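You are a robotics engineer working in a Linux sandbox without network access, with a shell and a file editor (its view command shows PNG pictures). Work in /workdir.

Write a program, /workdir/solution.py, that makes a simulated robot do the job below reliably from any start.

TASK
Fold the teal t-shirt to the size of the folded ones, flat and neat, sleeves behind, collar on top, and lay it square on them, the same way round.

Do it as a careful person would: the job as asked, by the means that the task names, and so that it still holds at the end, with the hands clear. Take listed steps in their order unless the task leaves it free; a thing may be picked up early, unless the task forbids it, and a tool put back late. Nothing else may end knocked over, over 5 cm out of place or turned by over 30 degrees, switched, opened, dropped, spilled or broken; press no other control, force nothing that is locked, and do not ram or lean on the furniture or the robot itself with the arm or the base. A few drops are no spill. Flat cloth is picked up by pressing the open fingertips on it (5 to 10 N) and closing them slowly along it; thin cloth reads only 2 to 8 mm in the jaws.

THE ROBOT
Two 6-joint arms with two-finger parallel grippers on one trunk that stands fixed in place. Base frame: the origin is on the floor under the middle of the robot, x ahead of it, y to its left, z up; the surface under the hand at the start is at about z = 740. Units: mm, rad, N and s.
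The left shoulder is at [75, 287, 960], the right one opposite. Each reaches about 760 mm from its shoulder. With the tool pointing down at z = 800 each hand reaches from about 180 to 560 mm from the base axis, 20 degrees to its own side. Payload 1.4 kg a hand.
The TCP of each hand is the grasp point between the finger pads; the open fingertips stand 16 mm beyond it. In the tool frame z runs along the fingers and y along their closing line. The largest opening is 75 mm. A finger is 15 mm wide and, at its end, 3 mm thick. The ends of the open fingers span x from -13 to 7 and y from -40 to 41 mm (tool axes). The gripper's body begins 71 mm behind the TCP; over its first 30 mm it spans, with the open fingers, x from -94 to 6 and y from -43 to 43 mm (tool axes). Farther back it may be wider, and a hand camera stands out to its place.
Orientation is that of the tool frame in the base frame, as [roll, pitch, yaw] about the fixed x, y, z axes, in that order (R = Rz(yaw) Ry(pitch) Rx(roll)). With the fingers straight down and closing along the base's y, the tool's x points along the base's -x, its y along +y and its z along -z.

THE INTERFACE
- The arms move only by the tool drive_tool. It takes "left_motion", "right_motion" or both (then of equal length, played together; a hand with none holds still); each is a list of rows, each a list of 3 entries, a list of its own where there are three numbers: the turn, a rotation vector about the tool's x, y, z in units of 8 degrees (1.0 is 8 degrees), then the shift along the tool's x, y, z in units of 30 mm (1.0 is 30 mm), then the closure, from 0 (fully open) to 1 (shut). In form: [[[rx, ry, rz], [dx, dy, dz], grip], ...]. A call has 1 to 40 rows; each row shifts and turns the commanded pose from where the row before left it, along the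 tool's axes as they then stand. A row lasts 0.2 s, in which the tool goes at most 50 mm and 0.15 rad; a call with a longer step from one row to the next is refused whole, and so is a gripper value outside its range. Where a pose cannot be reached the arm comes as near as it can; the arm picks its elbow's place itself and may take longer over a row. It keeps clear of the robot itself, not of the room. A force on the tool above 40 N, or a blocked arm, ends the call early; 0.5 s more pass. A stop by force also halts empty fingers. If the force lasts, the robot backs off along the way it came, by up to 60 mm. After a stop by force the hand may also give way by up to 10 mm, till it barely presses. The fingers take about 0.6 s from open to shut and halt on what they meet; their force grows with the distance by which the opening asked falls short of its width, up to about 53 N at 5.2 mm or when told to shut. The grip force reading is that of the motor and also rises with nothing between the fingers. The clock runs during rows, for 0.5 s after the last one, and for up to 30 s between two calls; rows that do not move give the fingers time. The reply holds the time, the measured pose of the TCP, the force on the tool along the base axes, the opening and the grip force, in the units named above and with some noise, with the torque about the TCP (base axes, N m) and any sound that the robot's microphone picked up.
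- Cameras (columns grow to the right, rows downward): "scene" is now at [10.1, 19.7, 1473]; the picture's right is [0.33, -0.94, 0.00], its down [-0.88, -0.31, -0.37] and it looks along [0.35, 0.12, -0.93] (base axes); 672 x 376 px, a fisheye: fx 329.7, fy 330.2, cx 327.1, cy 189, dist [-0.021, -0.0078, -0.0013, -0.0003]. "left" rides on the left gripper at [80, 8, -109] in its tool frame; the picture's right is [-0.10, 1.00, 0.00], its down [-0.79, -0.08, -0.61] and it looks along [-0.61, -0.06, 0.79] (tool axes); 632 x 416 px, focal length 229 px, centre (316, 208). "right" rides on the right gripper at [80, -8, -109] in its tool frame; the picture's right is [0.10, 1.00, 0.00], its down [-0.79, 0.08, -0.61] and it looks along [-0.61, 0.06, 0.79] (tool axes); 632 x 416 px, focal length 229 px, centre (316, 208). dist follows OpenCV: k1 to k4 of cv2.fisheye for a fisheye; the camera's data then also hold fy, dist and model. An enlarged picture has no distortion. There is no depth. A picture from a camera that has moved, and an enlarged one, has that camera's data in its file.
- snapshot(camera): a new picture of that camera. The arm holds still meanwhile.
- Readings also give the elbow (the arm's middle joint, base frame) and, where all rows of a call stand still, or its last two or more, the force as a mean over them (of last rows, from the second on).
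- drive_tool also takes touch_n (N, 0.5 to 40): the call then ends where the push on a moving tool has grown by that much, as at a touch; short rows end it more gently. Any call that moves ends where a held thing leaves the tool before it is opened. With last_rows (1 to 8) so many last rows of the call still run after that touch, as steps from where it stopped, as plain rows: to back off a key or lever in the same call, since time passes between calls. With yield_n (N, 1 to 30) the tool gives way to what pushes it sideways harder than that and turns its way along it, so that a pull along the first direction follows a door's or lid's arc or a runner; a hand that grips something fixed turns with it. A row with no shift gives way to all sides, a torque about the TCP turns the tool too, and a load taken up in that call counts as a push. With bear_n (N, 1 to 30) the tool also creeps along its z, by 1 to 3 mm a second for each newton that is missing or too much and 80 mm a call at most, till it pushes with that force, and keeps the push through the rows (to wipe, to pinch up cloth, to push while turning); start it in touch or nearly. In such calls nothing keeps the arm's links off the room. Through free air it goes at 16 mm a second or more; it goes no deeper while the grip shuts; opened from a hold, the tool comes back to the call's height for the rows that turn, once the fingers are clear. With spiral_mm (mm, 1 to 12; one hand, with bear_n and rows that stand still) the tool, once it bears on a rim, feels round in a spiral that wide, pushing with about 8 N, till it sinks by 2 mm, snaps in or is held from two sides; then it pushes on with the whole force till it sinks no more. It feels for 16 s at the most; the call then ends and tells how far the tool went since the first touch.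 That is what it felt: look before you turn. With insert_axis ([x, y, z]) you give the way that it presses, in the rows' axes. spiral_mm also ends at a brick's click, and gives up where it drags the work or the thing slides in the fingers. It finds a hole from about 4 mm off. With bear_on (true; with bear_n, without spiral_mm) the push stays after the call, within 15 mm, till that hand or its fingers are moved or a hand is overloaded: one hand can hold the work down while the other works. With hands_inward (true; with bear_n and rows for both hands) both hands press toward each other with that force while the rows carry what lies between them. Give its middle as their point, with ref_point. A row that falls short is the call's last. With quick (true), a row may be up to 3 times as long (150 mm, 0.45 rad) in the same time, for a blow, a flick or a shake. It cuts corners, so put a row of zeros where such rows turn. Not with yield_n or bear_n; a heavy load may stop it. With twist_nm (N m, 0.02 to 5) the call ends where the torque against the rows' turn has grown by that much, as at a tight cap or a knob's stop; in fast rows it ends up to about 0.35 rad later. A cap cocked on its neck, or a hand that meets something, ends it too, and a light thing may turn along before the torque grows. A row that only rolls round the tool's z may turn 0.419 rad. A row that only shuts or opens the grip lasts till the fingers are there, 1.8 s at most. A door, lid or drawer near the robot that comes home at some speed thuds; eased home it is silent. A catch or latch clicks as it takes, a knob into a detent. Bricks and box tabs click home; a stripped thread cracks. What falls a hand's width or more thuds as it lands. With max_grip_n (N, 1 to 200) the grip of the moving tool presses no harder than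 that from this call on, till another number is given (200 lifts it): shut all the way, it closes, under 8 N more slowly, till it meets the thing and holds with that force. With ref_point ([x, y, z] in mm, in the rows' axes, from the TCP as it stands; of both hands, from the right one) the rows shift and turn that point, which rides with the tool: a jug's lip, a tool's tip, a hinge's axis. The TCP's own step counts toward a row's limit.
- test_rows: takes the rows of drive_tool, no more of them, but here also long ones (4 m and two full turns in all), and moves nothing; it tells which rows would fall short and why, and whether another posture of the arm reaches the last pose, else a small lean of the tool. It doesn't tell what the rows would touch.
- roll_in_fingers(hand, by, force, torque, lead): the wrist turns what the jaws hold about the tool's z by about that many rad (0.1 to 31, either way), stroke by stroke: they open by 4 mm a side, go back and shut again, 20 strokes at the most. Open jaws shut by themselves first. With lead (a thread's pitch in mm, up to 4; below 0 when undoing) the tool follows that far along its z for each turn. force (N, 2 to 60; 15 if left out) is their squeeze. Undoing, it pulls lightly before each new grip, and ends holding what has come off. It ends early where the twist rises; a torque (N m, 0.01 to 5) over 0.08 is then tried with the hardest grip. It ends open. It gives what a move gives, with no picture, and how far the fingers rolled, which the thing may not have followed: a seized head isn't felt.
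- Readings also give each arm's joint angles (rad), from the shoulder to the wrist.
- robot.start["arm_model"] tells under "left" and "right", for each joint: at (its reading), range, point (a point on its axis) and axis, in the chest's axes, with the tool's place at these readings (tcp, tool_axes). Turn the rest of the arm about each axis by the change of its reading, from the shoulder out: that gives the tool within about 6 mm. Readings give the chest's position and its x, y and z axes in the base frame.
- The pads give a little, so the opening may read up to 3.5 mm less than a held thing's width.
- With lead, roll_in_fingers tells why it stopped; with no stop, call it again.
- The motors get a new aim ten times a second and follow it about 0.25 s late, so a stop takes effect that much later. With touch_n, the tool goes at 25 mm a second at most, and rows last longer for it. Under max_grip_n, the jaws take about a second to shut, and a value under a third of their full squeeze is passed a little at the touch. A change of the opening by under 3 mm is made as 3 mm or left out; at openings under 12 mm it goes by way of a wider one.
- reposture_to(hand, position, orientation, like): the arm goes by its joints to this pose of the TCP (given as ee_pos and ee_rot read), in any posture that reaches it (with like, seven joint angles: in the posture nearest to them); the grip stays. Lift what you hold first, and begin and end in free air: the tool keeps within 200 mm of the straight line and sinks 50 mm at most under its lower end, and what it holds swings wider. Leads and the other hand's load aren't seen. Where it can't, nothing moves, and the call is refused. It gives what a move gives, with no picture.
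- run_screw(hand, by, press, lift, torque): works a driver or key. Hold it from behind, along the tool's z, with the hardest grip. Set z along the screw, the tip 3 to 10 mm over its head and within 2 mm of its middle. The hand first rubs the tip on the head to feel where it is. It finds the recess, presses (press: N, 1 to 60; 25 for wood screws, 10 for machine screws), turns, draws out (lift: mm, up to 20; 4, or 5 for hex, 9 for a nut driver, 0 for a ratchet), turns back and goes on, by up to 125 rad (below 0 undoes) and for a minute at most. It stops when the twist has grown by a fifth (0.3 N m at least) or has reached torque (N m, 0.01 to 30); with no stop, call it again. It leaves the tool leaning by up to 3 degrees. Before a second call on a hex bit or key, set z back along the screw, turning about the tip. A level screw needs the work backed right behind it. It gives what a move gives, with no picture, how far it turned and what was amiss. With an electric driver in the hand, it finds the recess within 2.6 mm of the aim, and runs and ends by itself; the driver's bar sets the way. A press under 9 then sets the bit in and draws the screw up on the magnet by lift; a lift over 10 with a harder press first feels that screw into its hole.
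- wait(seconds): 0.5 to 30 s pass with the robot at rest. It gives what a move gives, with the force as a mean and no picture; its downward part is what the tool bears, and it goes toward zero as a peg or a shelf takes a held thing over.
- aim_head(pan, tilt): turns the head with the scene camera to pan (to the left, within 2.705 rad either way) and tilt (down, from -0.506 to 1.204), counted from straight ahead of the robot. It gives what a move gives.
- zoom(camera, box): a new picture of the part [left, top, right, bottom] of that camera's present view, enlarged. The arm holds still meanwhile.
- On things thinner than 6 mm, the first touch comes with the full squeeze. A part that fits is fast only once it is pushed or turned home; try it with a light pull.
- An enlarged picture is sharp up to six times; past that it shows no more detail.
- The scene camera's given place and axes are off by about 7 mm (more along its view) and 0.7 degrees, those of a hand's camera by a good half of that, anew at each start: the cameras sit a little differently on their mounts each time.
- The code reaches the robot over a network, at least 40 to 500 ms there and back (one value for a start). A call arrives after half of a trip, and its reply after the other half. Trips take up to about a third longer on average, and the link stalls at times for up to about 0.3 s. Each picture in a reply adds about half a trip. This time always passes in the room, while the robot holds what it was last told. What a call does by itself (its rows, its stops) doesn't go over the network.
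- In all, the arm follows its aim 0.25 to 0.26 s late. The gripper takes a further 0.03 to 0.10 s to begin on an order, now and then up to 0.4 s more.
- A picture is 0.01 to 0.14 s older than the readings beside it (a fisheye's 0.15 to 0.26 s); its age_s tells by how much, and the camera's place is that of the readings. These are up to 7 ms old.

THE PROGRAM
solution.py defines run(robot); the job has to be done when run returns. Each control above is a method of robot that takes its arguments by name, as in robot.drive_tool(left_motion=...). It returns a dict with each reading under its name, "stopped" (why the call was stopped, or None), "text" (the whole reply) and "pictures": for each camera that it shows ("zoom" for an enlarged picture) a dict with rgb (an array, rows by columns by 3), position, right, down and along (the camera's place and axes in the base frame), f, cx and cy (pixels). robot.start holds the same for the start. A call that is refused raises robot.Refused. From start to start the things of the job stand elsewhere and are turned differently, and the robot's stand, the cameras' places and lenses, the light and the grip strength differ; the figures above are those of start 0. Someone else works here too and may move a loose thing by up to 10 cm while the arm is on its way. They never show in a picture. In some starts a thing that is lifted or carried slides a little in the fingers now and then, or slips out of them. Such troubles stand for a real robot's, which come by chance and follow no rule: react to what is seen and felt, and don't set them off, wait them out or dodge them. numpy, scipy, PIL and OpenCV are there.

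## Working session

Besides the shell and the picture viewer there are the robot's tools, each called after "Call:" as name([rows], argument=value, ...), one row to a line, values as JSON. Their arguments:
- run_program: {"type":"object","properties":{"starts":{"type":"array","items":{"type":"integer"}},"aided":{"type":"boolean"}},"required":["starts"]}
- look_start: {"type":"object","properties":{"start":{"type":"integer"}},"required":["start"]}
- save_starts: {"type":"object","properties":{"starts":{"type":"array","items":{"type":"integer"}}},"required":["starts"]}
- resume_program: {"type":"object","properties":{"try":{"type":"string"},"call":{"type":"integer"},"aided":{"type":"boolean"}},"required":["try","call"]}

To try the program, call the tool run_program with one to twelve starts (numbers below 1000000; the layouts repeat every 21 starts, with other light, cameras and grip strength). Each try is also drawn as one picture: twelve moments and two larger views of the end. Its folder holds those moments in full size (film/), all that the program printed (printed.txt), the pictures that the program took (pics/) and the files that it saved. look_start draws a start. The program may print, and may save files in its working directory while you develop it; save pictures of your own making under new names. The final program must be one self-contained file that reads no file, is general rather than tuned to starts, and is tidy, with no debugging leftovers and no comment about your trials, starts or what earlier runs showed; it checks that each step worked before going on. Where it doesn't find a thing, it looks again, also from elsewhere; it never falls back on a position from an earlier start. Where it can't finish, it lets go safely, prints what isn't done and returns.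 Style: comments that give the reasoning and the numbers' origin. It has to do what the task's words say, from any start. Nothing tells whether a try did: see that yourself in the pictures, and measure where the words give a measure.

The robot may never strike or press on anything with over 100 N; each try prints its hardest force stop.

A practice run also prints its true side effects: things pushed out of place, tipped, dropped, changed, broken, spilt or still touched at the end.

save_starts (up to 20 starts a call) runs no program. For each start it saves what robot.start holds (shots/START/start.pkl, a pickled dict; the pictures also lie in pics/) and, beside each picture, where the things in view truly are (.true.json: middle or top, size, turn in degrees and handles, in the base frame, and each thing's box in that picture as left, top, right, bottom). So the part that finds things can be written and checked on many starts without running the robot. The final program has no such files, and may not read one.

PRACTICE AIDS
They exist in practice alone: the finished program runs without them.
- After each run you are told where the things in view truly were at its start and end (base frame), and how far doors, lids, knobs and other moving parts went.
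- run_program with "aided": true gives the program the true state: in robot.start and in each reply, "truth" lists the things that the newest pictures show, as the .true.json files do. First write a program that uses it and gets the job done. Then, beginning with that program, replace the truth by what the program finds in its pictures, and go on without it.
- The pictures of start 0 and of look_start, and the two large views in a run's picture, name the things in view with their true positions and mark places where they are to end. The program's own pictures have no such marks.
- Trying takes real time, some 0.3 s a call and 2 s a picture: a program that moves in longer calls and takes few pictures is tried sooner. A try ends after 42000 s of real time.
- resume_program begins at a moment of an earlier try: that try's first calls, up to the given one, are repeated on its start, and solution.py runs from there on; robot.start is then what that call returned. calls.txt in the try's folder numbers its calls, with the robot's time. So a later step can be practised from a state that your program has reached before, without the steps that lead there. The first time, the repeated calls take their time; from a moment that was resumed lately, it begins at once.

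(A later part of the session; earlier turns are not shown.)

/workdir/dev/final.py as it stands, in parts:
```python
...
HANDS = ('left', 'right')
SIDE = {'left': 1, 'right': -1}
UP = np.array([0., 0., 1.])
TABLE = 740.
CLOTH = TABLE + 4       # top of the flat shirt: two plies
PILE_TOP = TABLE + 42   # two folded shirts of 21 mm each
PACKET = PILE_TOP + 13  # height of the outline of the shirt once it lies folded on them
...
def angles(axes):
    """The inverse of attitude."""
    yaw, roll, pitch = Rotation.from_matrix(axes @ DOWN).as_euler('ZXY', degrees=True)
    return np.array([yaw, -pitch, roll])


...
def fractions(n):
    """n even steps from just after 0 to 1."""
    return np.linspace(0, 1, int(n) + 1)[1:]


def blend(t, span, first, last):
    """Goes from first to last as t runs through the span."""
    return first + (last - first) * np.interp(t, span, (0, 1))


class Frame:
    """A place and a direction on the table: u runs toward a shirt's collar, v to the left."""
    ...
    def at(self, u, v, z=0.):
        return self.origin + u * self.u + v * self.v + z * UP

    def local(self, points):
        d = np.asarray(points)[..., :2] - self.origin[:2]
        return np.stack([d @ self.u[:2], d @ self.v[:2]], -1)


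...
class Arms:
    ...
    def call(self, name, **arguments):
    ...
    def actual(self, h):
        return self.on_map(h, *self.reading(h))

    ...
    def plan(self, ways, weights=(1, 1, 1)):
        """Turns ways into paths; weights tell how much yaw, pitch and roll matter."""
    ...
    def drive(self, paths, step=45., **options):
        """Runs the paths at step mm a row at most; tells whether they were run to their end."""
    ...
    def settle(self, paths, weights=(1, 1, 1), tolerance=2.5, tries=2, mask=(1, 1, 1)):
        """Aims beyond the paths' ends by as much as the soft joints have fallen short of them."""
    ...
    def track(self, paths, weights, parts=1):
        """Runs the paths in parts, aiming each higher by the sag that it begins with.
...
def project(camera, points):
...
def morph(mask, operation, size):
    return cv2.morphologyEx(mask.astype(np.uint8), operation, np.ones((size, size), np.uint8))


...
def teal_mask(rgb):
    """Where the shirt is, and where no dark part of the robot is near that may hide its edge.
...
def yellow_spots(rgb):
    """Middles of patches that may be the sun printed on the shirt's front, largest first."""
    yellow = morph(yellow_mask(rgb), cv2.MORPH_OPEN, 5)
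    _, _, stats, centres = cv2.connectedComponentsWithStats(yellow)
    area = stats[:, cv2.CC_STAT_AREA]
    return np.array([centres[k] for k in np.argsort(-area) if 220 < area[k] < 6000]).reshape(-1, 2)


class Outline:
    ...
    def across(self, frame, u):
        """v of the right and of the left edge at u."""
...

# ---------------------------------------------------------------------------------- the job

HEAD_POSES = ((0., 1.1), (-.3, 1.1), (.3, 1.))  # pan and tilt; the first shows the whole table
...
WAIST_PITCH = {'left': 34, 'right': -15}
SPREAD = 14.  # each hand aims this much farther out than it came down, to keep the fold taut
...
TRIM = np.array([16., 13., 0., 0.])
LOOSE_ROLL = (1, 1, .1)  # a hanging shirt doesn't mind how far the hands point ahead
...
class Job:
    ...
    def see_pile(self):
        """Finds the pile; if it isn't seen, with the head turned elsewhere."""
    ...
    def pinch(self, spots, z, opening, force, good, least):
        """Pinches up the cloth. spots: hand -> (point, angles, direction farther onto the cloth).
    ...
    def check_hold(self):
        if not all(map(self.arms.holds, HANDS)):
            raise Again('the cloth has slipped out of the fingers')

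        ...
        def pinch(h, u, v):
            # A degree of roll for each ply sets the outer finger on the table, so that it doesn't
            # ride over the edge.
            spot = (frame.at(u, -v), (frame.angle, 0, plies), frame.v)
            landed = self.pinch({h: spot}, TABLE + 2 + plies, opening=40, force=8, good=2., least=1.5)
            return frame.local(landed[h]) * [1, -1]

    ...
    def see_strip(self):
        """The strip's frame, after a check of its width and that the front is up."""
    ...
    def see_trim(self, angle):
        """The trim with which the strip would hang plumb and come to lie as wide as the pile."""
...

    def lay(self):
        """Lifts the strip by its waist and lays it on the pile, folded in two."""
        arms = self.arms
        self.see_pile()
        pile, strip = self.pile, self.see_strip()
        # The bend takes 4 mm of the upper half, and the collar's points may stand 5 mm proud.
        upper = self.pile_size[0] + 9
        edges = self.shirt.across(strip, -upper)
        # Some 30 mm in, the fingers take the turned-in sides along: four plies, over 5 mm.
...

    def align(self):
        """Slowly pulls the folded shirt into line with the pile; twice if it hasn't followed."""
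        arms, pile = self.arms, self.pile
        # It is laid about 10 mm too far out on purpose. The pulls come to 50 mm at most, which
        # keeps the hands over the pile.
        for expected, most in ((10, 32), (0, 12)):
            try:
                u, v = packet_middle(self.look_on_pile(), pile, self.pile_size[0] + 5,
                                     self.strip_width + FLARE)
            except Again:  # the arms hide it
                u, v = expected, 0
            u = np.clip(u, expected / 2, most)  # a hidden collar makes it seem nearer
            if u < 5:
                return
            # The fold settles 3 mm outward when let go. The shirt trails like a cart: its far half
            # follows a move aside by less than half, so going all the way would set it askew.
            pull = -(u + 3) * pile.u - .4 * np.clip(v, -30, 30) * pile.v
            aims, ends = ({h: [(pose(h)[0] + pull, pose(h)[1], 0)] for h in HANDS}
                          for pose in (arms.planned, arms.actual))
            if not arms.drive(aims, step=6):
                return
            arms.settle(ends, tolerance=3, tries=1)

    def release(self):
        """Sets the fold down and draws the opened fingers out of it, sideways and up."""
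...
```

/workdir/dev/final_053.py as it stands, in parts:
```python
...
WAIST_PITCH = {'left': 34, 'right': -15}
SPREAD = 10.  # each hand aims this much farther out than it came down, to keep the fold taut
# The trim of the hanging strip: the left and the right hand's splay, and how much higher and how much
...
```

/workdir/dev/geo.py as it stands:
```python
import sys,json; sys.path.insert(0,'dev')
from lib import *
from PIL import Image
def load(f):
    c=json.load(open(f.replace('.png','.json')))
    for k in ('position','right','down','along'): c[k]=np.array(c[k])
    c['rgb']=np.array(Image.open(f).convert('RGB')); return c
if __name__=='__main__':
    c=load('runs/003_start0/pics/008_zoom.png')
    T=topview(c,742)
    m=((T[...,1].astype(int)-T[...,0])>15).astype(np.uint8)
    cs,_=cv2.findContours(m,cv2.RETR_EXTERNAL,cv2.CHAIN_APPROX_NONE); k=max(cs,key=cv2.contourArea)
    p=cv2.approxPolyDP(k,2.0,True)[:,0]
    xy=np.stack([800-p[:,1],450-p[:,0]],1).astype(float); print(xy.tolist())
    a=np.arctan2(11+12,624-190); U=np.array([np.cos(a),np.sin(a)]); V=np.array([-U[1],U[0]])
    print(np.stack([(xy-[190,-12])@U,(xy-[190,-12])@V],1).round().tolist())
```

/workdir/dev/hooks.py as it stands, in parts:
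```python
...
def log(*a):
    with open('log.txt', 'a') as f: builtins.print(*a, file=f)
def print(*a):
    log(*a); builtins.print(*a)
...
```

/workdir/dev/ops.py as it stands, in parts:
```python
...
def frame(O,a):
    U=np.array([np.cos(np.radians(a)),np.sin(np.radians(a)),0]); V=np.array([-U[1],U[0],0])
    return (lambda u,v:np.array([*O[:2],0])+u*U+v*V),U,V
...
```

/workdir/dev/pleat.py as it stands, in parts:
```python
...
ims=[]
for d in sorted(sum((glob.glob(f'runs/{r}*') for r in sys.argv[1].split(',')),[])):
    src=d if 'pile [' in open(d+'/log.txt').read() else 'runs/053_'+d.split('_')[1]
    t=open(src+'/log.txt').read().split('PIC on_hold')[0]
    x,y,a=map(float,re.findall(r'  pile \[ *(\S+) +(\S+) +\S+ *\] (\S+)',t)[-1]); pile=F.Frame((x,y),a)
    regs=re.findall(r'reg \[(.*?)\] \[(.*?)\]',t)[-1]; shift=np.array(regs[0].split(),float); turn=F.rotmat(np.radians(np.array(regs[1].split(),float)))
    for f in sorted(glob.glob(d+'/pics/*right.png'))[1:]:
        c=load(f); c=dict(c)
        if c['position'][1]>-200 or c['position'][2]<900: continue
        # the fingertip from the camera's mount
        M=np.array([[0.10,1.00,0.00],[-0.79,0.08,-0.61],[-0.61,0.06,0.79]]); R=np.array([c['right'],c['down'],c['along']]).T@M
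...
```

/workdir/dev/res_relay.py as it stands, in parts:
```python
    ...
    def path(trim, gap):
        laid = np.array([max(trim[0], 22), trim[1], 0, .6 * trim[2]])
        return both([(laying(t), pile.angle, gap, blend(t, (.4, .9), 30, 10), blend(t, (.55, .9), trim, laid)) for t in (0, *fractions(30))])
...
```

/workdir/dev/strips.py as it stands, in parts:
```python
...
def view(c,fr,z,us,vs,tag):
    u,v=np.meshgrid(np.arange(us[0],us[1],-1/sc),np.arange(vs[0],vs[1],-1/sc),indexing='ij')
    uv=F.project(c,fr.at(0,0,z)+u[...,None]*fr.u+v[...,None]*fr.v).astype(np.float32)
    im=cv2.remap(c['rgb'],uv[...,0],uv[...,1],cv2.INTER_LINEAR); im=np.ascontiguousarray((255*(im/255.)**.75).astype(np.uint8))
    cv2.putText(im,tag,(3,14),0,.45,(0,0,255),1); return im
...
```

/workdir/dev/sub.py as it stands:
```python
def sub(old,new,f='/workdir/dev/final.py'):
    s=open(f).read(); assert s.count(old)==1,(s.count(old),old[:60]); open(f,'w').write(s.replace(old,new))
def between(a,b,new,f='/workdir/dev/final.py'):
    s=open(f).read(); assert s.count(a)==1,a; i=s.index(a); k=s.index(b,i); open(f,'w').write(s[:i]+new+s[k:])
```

View /workdir/pics/sheet.png

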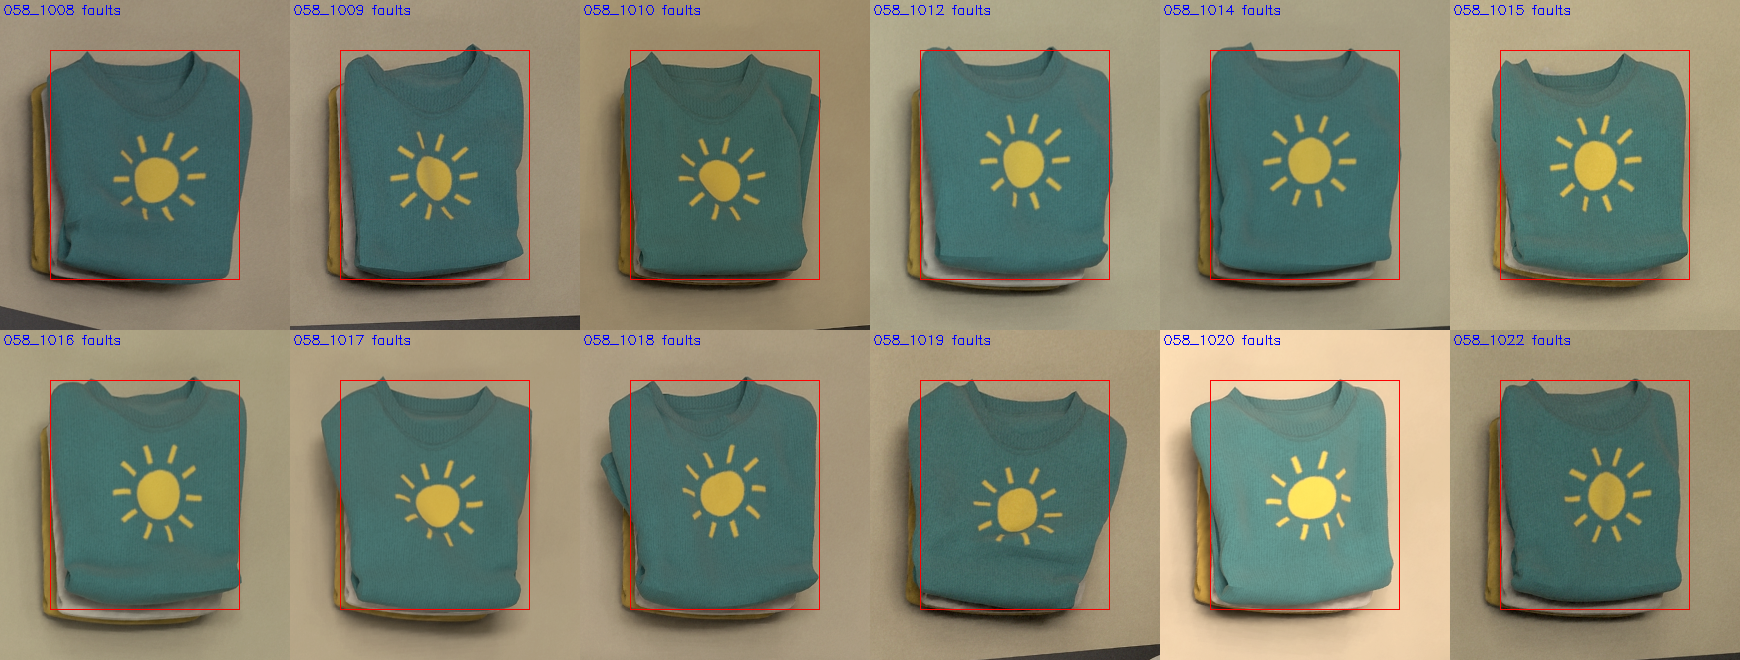

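```bash
cd /workdir; python3 - <<'EOF'
s=open('dev/pleat.py').read()
s=s.replace("for f in sorted(glob.glob(d+'/pics/*right.png'))[1:]:","for f in sorted(glob.glob(d+'/pics/*right.png'))[-1 if src==d else 0:]:")
s=s.replace("        if c['position'][1]>-200 or c['position'][2]<900: continue\n","")
open('dev/pleat.py','w').write(s)
EOF
python3 dev/pleat.py 054,055,056,057,058
```

```text
054_start987/116_right.png across 100 far 54 area 2751 dark [143, 116, 81]
054_start987/140_right.png across 103 far 54 area 2788 dark [149, 124, 102]
054_start987/162_right.png across 98 far 49 area 2288 dark [8, 0, 0]
055_start989/120_right.png across 77 far 44 area 1493 dark [314, 187, 80]
055_start989/144_right.png across 84 far 40 area 1536 dark [181, 67, 4]
055_start989/167_right.png across 84 far 39 area 1640 dark [112, 8, 0]
056_start989/143_right.png across 83 far 44 area 1741 dark [223, 66, 4]
057_start987/139_right.png across 100 far 55 area 2721 dark [147, 111, 71]
057_start987/164_right.png across 98 far 53 area 2595 dark [33, 0, 0]
058_start1008/111_right.png across 103 far 54 area 2548 dark [129, 3, 0]
058_start1009/113_right.png across 87 far 44 area 1792 dark [25, 1, 0]
058_start1010/112_right.png across 85 far 37 area 1741 dark [173, 7, 0]
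058_start1012/125_right.png across 104 far 54 area 2710 dark [7, 0, 0]
058_start1014/122_right.png across 93 far 51 area 2568 dark [15, 2, 0]
058_start1015/117_right.png across 91 far 46 area 2314 dark [122, 6, 0]
058_start1016/117_right.png across 108 far 54 area 3150 dark [21, 0, 0]
058_start1017/118_right.png across 86 far 41 area 1772 dark [39, 3, 0]
058_start1018/120_right.png across 91 far 33 area 1518 dark [47, 7, 3]
058_start1019/113_right.png across 102 far 48 area 2485 dark [17, 4, 0]
058_start1020/112_right.png across 83 far 43 area 1474 dark [0, 0, 0]
058_start1022/115_right.png across 89 far 48 area 2274 dark [8, 4, 2]
```

View /workdir/pics/sheet.png

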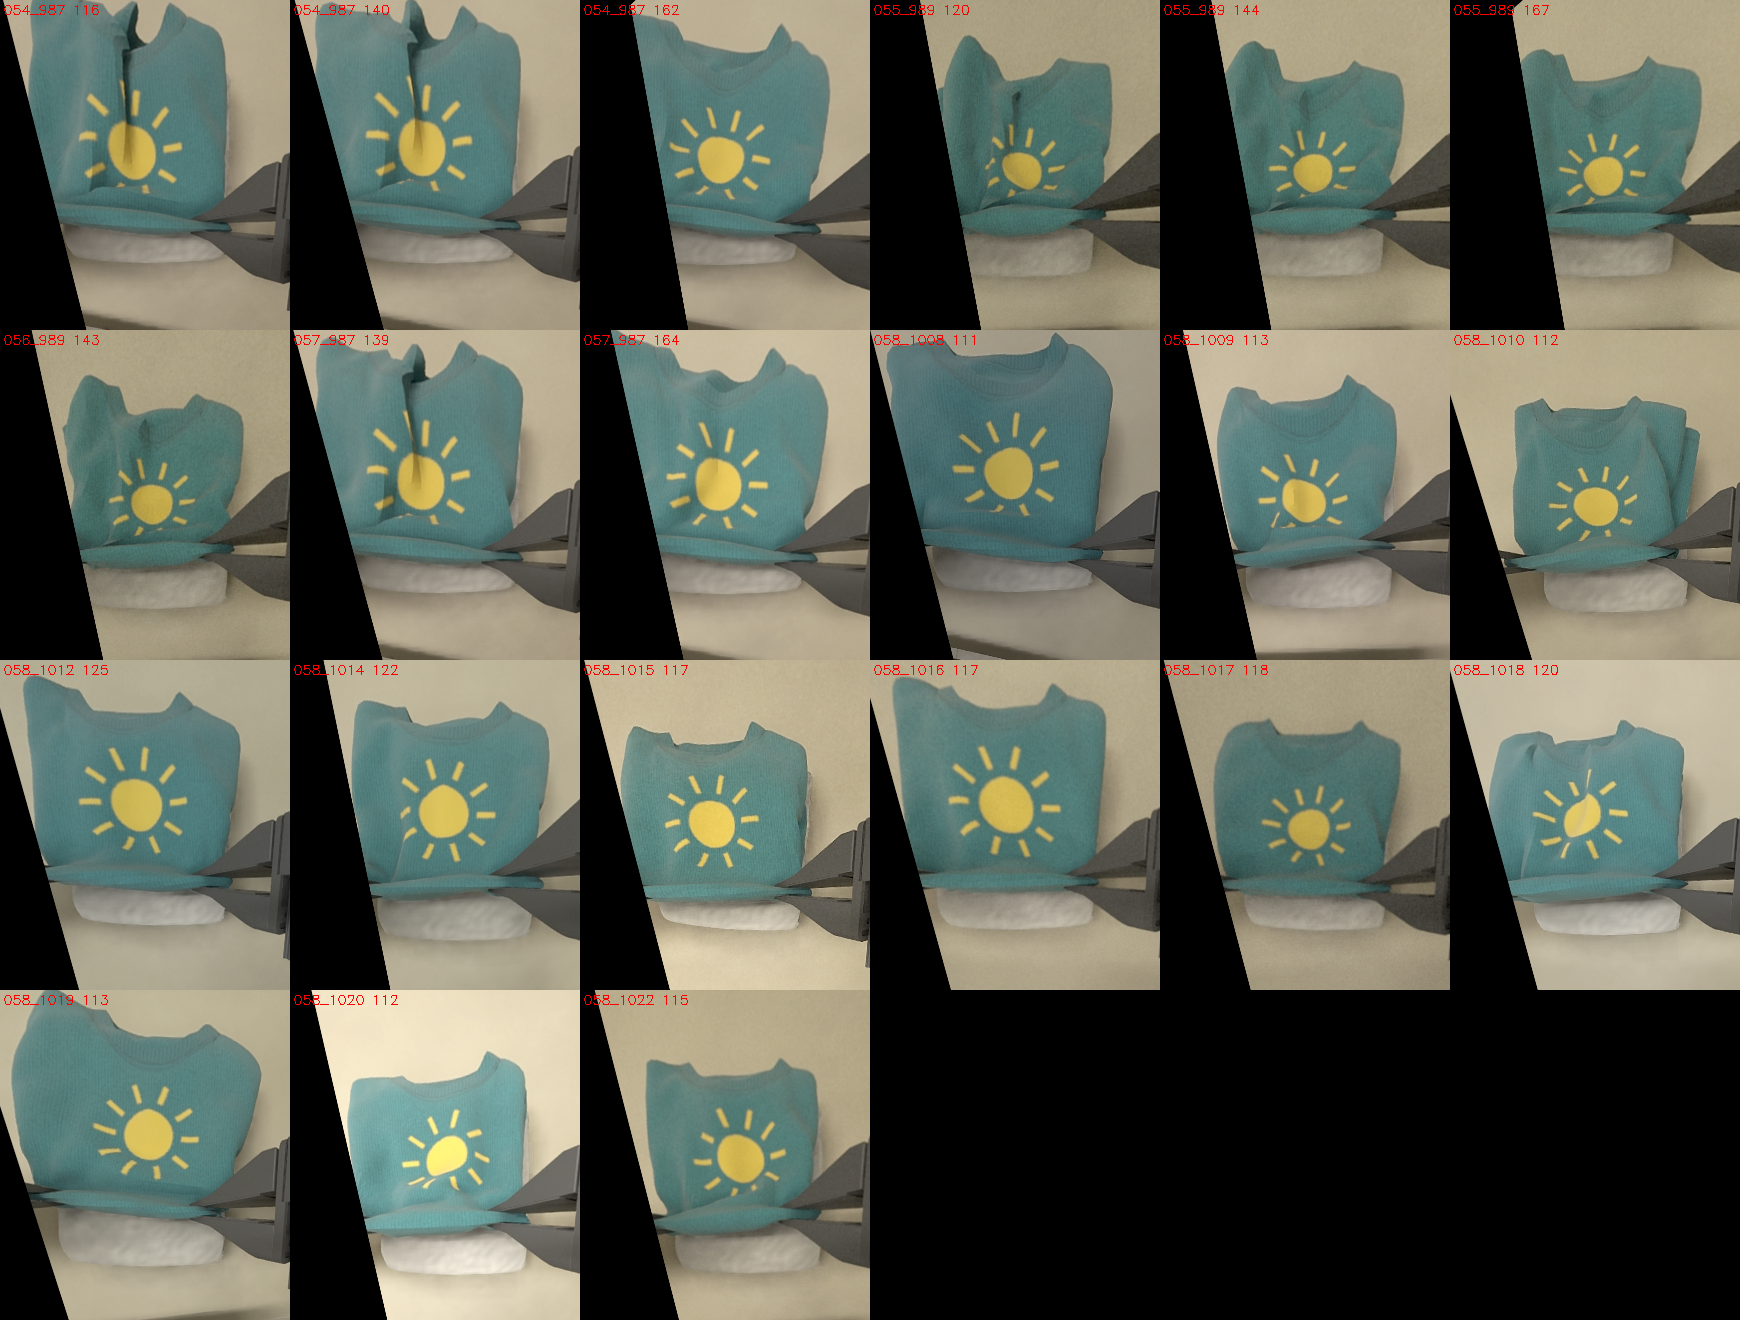

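```bash
cd /workdir; cp dev/final.py dev/final_058.py; cp dev/final_053.py dev/final.py; python3 - <<'EOF'
import sys; sys.path.insert(0,'dev')
from sub import sub, between
sub("SPREAD = 10.  #","SPREAD = 12.  #")
sub("""# ---------------------------------------------------------------------------------- the job
""","""def pleated(camera, middle):
    \"\"\"Whether the right hand, on the laid shirt's fold, sees a pleat run from the sun to the collar.

    The collar is to the right in that picture, and a millimetre is about 1.3 pixels. The pleat's
    groove is a thin line, a fifth darker than the cloth on both sides and over 30 mm long.
    \"\"\"
    rgb = camera['rgb']
    spots = yellow_spots(rgb)
    if not len(spots):
        return False
    column, row = spots[np.linalg.norm(spots - project(camera, middle), axis=1).argmin()].astype(int)
    green = cv2.GaussianBlur(rgb[..., 1], (3, 3), 0)
    line = green < .8 * cv2.morphologyEx(green, cv2.MORPH_CLOSE, np.ones((13, 1), np.uint8))
    line &= morph(teal_mask(rgb)[0], cv2.MORPH_ERODE, 5) > 0  # between two rays it is darker too
    return line[max(row - 60, 0):row + 60, column + 12:column + 80].sum() > 40


# ---------------------------------------------------------------------------------- the job
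""")
between("    def lay(self):","    def align(self):",'''    def waist_paths(self, steps):
        """Paths for the hands on the waist, from (middle, direction, half the gap, roll, trim)."""
        ways = {h: [] for h in HANDS}
        for point, angle, gap, roll, (*splays, higher, nearer) in steps:
            for h, splay in zip(HANDS, splays):
                offset = SIDE[h] * np.array([-nearer / 2, gap, higher / 2])
                tip = Frame(point, angle).at(*offset) + point[2] * UP
                ways[h].append((tip, (angle - 90, WAIST_PITCH[h] + SIDE[h] * splay, roll), 0))
        return self.arms.plan(ways, LOOSE_ROLL)

    def lay(self):
        """Lifts the strip by its waist and lays it on the pile, folded in two."""
        arms = self.arms
        self.see_pile()
        pile, strip = self.pile, self.see_strip()
        # The bend takes 4 mm of the upper half, and the collar's points may stand 5 mm proud.
        upper = self.pile_size[0] + 9
        edges = self.shirt.across(strip, -upper)
        # Some 30 mm in, the fingers take the turned-in sides along: four plies, over 5 mm.
        # Wide jaws gather enough cloth for the fold to hang from.
        inset = {'left': edges[1] - 27, 'right': edges[0] + 29}
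        spots = {h: (strip.at(-upper, inset[h]), (strip.angle - 90, WAIST_PITCH[h], 0),
                     -SIDE[h] * strip.v) for h in HANDS}
        landed = self.pinch(spots, CLOTH + 3, opening=68, force=10, good=5., least=2.7)
        left, right = (arms.actual(h)[0] for h in HANDS)
        middle, shut = (left + right) / 2, np.linalg.norm(left - right) / 2
        taut = np.linalg.norm(landed['left'] - landed['right']) / 2 + SPREAD
        # Stretched out to the right, the arms bring the shirt down about 4 mm too far that way.
        aside = strip.local((landed['left'] + landed['right']) / 2)[1] - edges.mean() + 4

        # The jaws have gathered half their opening from each half; the fold sags by 15 mm.
        hang = upper - 34 + 15
        high = np.array([*middle[:2], PILE_TOP + hang + 30])
        lift = self.waist_paths([(middle + (high - middle) * t, strip.angle,
                                  blend(t, (0, .3), shut, taut), 30 * t, blend(t, (.15, .6), 0, TRIM))
                                 for t in fractions(17)])
        arms.track({h: lift[h][:3] for h in HANDS}, LOOSE_ROLL)  # 50 mm up, it can still be put back
        self.check_hold()
        arms.track({h: lift[h][3:] for h in HANDS}, LOOSE_ROLL, parts=2)
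        self.check_hold()
        trim = self.see_trim(strip.angle)

        def laying(t):
            # The ends are set down at the far edge and bend away from the robot. The hands then
            # sink as they come back, and end high enough not to drag the pile along. Rather too
            # far out than too near, since cloth can be pulled into line but not pushed.
            knots = (0, .25, .36, .58, .81, 1)
            u = np.interp(t, knots, (30, 24, 4, -56, -122, -178)) + self.pile_size[0] / 2
            z = np.interp(t, knots, (hang + 30, hang - 38, hang - 59, hang - 101, 74, 40))
            return pile.at(u, aside, PILE_TOP + z)

        def descent(gap, trim):
            # As the shirt tips over, higher turns into nearer. The left hand leans out of view.
            laid = np.array([max(trim[0], 22), trim[1], 0, .6 * trim[2]])
            return self.waist_paths([(laying(t), pile.angle, gap, blend(t, (.4, .9), 30, 10),
                                      blend(t, (.55, .9), trim, laid)) for t in fractions(30)])

        n = 4 + int(np.linalg.norm(laying(0) - high) / 14)
        carry = self.waist_paths([(blend(t, (0, 1), high, laying(0)),
                                   blend(t, (0, 1), strip.angle, pile.angle), taut, 30,
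                                   blend(t, (0, .4), TRIM, trim)) for t in fractions(n)])
        self.set_down(carry, descent(taut, trim))
        if pleated(arms.call('snapshot', camera='right')['pictures']['right'], pile.at(0, 0, PACKET)):
            # A flute has been pressed flat. It hangs out once the fold is stretched and the splay
            # eased, and stays out if less splay is taken up again.
            print('The shirt lies with a pleat; laying it anew.')
            eased, less, gap = TRIM / 4, TRIM * .8 + [0, 0, 5, 0], taut + 4
            arms.track({h: path[::-1] for h, path in descent(gap, eased).items()}, LOOSE_ROLL, parts=4)
            self.set_down(self.waist_paths([(laying(0), pile.angle, gap, 30, less)]), descent(gap, less))
        self.align()
        self.release()

    def set_down(self, approach, down):
        """Takes the hanging strip along the approach, levels it and lays it down."""
        arms = self.arms
        arms.track(approach, LOOSE_ROLL, parts=1 + len(approach['left']) // 8)
        arms.settle(approach, LOOSE_ROLL, tolerance=4)  # with a hand too low, it would land askew
        self.check_hold()
        self.on_pile = True
        # As the motion turns, the friction does, and each arm lags anew by up to 15 mm. Short parts
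        # keep the hands level while the ends come down.
        arms.track({h: down[h][:18] for h in HANDS}, LOOSE_ROLL, parts=9)
        arms.track({h: down[h][18:] for h in HANDS}, LOOSE_ROLL, parts=3)

''')
EOF
cat > /tmp/t.py <<'EOF'
import sys,glob,re,numpy as np,cv2; sys.path.insert(0,'/workdir/dev')
from geo import load
import final as F, inspect
src=inspect.getsource(F.pleated).replace('.sum() > 40','.sum(), column, row').replace('def pleated','def pl'); exec(src,F.__dict__)
for d in sorted(sum((glob.glob(f'runs/{r}*') for r in sys.argv[1].split(',')),[])):
    s=d if 'pile [' in open(d+'/log.txt').read() else 'runs/053_'+d.split('_')[1]
    t=open(s+'/log.txt').read().split('PIC on_hold')[0]
    x,y,a=map(float,re.findall(r'  pile \[ *(\S+) +(\S+) +\S+ *\] (\S+)',t)[-1])
    for f in sorted(glob.glob(d+'/pics/*right.png'))[-1 if s==d else 0:]:
        print(f[5:],*F.pl(load(f),np.array([x,y,795])))
EOF
python3 /tmp/t.py 054,055,056,057,058; awk 'length>104' dev/final.py
```

```text
054_start987/pics/116_right.png 155 407 114
054_start987/pics/140_right.png 176 411 116
054_start987/pics/162_right.png 4 414 108
055_start989/pics/120_right.png 248 391 120
055_start989/pics/144_right.png 89 387 120
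055_start989/pics/167_right.png 23 391 115
056_start989/pics/143_right.png 65 385 122
057_start987/pics/139_right.png 138 406 112
057_start987/pics/164_right.png 17 411 111
058_start1008/pics/111_right.png 0 412 127
058_start1009/pics/113_right.png 9 386 119
058_start1010/pics/112_right.png 3 378 131
058_start1012/pics/125_right.png 0 408 125
058_start1014/pics/122_right.png 16 416 130
058_start1015/pics/117_right.png 3 403 110
058_start1016/pics/117_right.png 12 409 123
058_start1017/pics/118_right.png 9 391 132
058_start1018/pics/120_right.png 106 402 110
058_start1019/pics/113_right.png 20 407 147
058_start1020/pics/112_right.png 7 398 135
058_start1022/pics/115_right.png 13 389 137
            self.set_down(self.waist_paths([(laying(0), pile.angle, gap, 30, less)]), descent(gap, less))
```

```bash
cd /workdir; python3 - <<'EOF'
import sys; sys.path.insert(0,'dev')
from sub import sub, between
sub(".sum() > 40",".sum() > 50")
sub("a fifth darker than the cloth on both sides and over 30 mm long.","a fifth darker than the cloth on both sides; grain gives 25 pixels at most.")
between("            eased, less, gap =","        self.align()","""            gap, trim = taut + 4, .7 * np.maximum(trim, TRIM)
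            arms.track({h: path[::-1] for h, path in descent(gap, TRIM / 4).items()}, LOOSE_ROLL, 4)
            self.set_down(self.waist_paths([(laying(0), pile.angle, gap, 30, trim)]),
                          descent(gap, trim))
""")
sub("""# The trim of the hanging strip: the left and the right hand's splay, and how much higher and how much
# nearer to the robot the left hand is than the right. Splay is further outward pitch. It swings a
# hanging side inward, so that it doesn't flare; too much of it makes flutes.""",
"""# The trim of the hanging strip: the left and the right hand's splay, and how much higher and how
# much nearer to the robot the left hand is than the right. Splay is further outward pitch. It swings
# a hanging side inward, so that it doesn't flare; too much of it makes flutes.""")
EOF
awk 'length>102' dev/final.py; python3 -m pyflakes dev/final.py 2>&1 | head
head -n -5 dev/hooks.py > /tmp/h.py; tail -n 7 dev/hooks.py; cp /tmp/h.py dev/hooks.py
(cat dev/final.py dev/hooks.py; echo "_p = pleated"; echo "pleated = lambda *a: _p(*a) or True") > solution.py; python3 dev/mock.py runs/058_start1012 2>&1 | tail -5; grep -n -A14 'laying it anew' /tmp/mock/*1012/log.txt | cut -c1-150
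```

```text
            way = [(tip + t * np.array([0, 25 * SIDE[h], 50]), angles(axes), 30) for t in fractions(3)]
        band = project(camera, [[frame.at(5, k, middle[2] - z) for k in v] for z in range(70, 111, 5)])
        teal = cv2.remap(teal_mask(camera['rgb'])[0], band.astype(np.float32), None, cv2.INTER_NEAREST)
                back, wish, opening = (width / 2 + 9) / (way @ frame.v), (frame.angle + 90, -10, 0), 75
python3.13: No module named pyflakes
wrap(Job, 'check_hold', on_hold)
wrap(Job, 'see_trim', lambda r, j, a: log('  SPLAY', *np.round(r)))
_align = Job.align
def align_with_picture(j):
    j.arms.call('snapshot', camera='right'); _align(j)
Job.align = align_with_picture
Job.return_pile = lambda j: True
The shirt lies with a pleat; laying it anew.
Folded to [199. 190.] mm on a pile of [231. 186.] mm; near, right, far and left edge stand out by [-36.   6.   4.  -2.] mm.
Not done: the shirt's front isn't on top; the shirt isn't within 25 mm of the pile's size; the shirt isn't within 25 mm of the pile's edges.
calls 113 clock 174.7000000000002 /tmp/mock/900_start1012/log.txt
102:The shirt lies with a pleat; laying it anew.
103-[90 t=146] lay | l 400,-197,858 a-92,51,14 e0,1,8 F-0,-0,0 w6.0 | r 395,-352,858 a-92,-18,14 e-1,-1,7 F-0,0,0 w6.0
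104-[91 t=148] lay | l 476,-199,911 a-92,39,35 e0,1,8 F-0,-0,0 w6.0 | r 471,-354,911 a-92,-18,25 e-1,-1,7 F-0,0,0 w6.0
105-[92 t=150] lay | l 534,-200,955 a-92,40,53 e0,1,8 F-0,-0,0 w6.0 | r 529,-356,955 a-91,-18,30 e-1,-1,7 F-0,0,0 w6.0
106-[93 t=152] lay | l 548,-201,1024 a-93,41,66 e0,1,8 F-0,-0,0 w6.0 | r 544,-356,1024 a-91,-18,30 e-1,-1,7 F-0,0,0 w6.0
107-[94 t=153] set_down | l 549,-201,1036 a-92,53,60 e0,1,8 F-0,-0,0 w6.0 | r 545,-356,1030 a-92,-31,33 e-1,-1,7 F-0,0,0 w6.0
108-[95 t=154] set_down | l 548,-201,1018 a-92,53,57 e0,1,8 F-0,-0,0 w6.0 | r 543,-356,1012 a-92,-31,30 e-1,-1,7 F-0,0,0 w6.0
109-[96 t=155] set_down | l 546,-201,1000 a-91,53,53 e0,1,8 F-0,-0,0 w6.0 | r 541,-356,994 a-91,-31,30 e-1,-1,7 F-0,0,0 w6.0
110-[97 t=156] set_down | l 544,-201,982 a-91,53,50 e0,1,8 F-0,-0,0 w6.0 | r 540,-356,976 a-91,-31,30 e-1,-1,7 F-0,0,0 w6.0
111-[98 t=157] set_down | l 540,-201,965 a-91,52,47 e0,1,8 F-0,-0,0 w6.0 | r 535,-356,959 a-91,-31,30 e-1,-1,7 F-0,0,0 w6.0
112-[99 t=158] set_down | l 528,-200,952 a-91,52,42 e0,1,8 F-0,-0,0 w6.0 | r 523,-356,946 a-91,-31,30 e-1,-1,7 F-0,0,0 w6.0
113-[100 t=159] set_down | l 512,-200,939 a-91,52,36 e0,1,8 F-0,-0,0 w6.0 | r 508,-355,933 a-91,-31,30 e-1,-1,7 F-0,0,0 w6.0
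114-[101 t=159] set_down | l 494,-199,927 a-91,51,29 e0,1,8 F-0,-0,0 w6.0 | r 489,-355,921 a-91,-31,27 e-1,-1,7 F-0,0,0 w6.0
115-[102 t=160] set_down | l 476,-199,914 a-92,51,25 e0,1,8 F-0,-0,0 w6.0 | r 471,-354,908 a-91,-31,25 e-1,-1,7 F-0,0,0 w6.0
116-[103 t=161] set_down | l 457,-198,901 a-92,52,22 e0,1,8 F-0,-0,0 w6.0 | r 453,-354,895 a-91,-31,22 e-1,-1,7 F-0,0,0 w6.0
```

```bash
cd /workdir; python3 - <<'EOF'
import sys; sys.path.insert(0,'dev')
from sub import sub, between
sub("""            way = [(tip + t * np.array([0, 25 * SIDE[h], 50]), angles(axes), 30) for t in fractions(3)]
            arms.drive(arms.plan({h: way}))""","""            away = np.array([0, 25 * SIDE[h], 50])
            arms.drive(arms.plan({h: [(tip + away * t, angles(axes), 30) for t in fractions(3)]}))""")
sub("""        band = project(camera, [[frame.at(5, k, middle[2] - z) for k in v] for z in range(70, 111, 5)])
        teal = cv2.remap(teal_mask(camera['rgb'])[0], band.astype(np.float32), None, cv2.INTER_NEAREST)
""","""        band = [[frame.at(5, k, middle[2] - z) for k in v] for z in range(70, 111, 5)]
        pixels = project(camera, band).astype(np.float32)
        teal = cv2.remap(teal_mask(camera['rgb'])[0], pixels, None, cv2.INTER_NEAREST)
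""")
sub("""                back, wish, opening = (width / 2 + 9) / (way @ frame.v), (frame.angle + 90, -10, 0), 75
            else:
                back, wish, opening = (length / 2 + 7) / (way @ frame.u), (frame.angle, -20, 0), 60
            return frame.origin + way * back + TABLE * UP, wish, opening
""","""                back, wish = (width / 2 + 9) / (way @ frame.v), (frame.angle + 90, -10, 0)
            else:
                back, wish = (length / 2 + 7) / (way @ frame.u), (frame.angle, -20, 0)
            return frame.origin + way * back + TABLE * UP, wish, 75 if from_left else 60
""")
EOF
awk 'length>102' dev/final.py; cp dev/final.py solution.py; cp dev/final.py dev/final_059.py; python3 dev/mock.py runs/053_start990 2>&1 | tail -4; cat dev/plain.py
```

```text
Folded to [231. 199.] mm on a pile of [232. 191.] mm; near, right, far and left edge stand out by [-11.   5.  11.   3.] mm.
Done.
calls 95 clock 162.60000000000016 /tmp/mock/900_start990/log.txt
# plain.py RUN cols scale : views of the packet in the pile's frame, for runs of the hook-free file
import sys,glob,os; sys.path.insert(0,'/workdir/dev')
from geo import load
import final as F, numpy as np, cv2
run,cols,sc=sys.argv[1],int(sys.argv[2]),float(sys.argv[3]); which=[int(k) for k in sys.argv[4].split(',')] if len(sys.argv)>4 else [1]
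num=lambda f:int(os.path.basename(f)[:3]); ims=[]
for d in sorted(glob.glob(f'runs/{run}*'),key=lambda d:(d[5:8],int(d.split('start')[1]))):
    last=max(num(f) for f in glob.glob(d+'/pics/*_right.png'))
    scene=[f for f in sorted(glob.glob(d+'/pics/*_scene.png')) if num(f)<last][-1]
    found=F.find_pile(load(scene)); zs=[f for f in sorted(glob.glob(d+'/pics/*_zoom.png')) if num(f)>last]
    if not found or len(zs)<2: print('no view',d); continue
    pile=found[0]
    calls=[l.split() for l in open(d+'/calls.txt') if l[0].isdigit()]
    gaps=[float(calls[k-1][1])-float(calls[k-2][1]) for k,c in enumerate(calls) if c[3]=='zoom'][-len(zs):]
    print(d[5:],'looks while held:',(first:=next(k for k,g in enumerate(gaps) if g>3.2))); zs=zs[first-1:]
    for w in which:
        c=load(zs[w]); u,v=np.meshgrid(np.arange(165,-165,-1/sc),np.arange(145,-145,-1/sc),indexing='ij')
        uv=F.project(c,pile.at(0,0,797)+u[...,None]*pile.u+v[...,None]*pile.v).astype(np.float32)
        im=cv2.remap(c['rgb'],uv[...,0],uv[...,1],cv2.INTER_LINEAR); im=np.ascontiguousarray((255*(im/255.)**.8).astype(np.uint8))
        cv2.rectangle(im,(int((145-94.5)*sc),int((165-114.5)*sc)),(int((145+94.5)*sc),int((165+114.5)*sc)),(255,0,0),1)
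        cv2.putText(im,d[5:].replace('start',''),(3,14),0,.45,(0,0,255),1); ims.append(im)
while len(ims)%cols: ims.append(ims[0]*0)
S=np.vstack([np.hstack(ims[i:i+cols]) for i in range(0,len(ims),cols)]); cv2.imwrite('pics/sheet.png',S[...,::-1]); print(S.shape)
```

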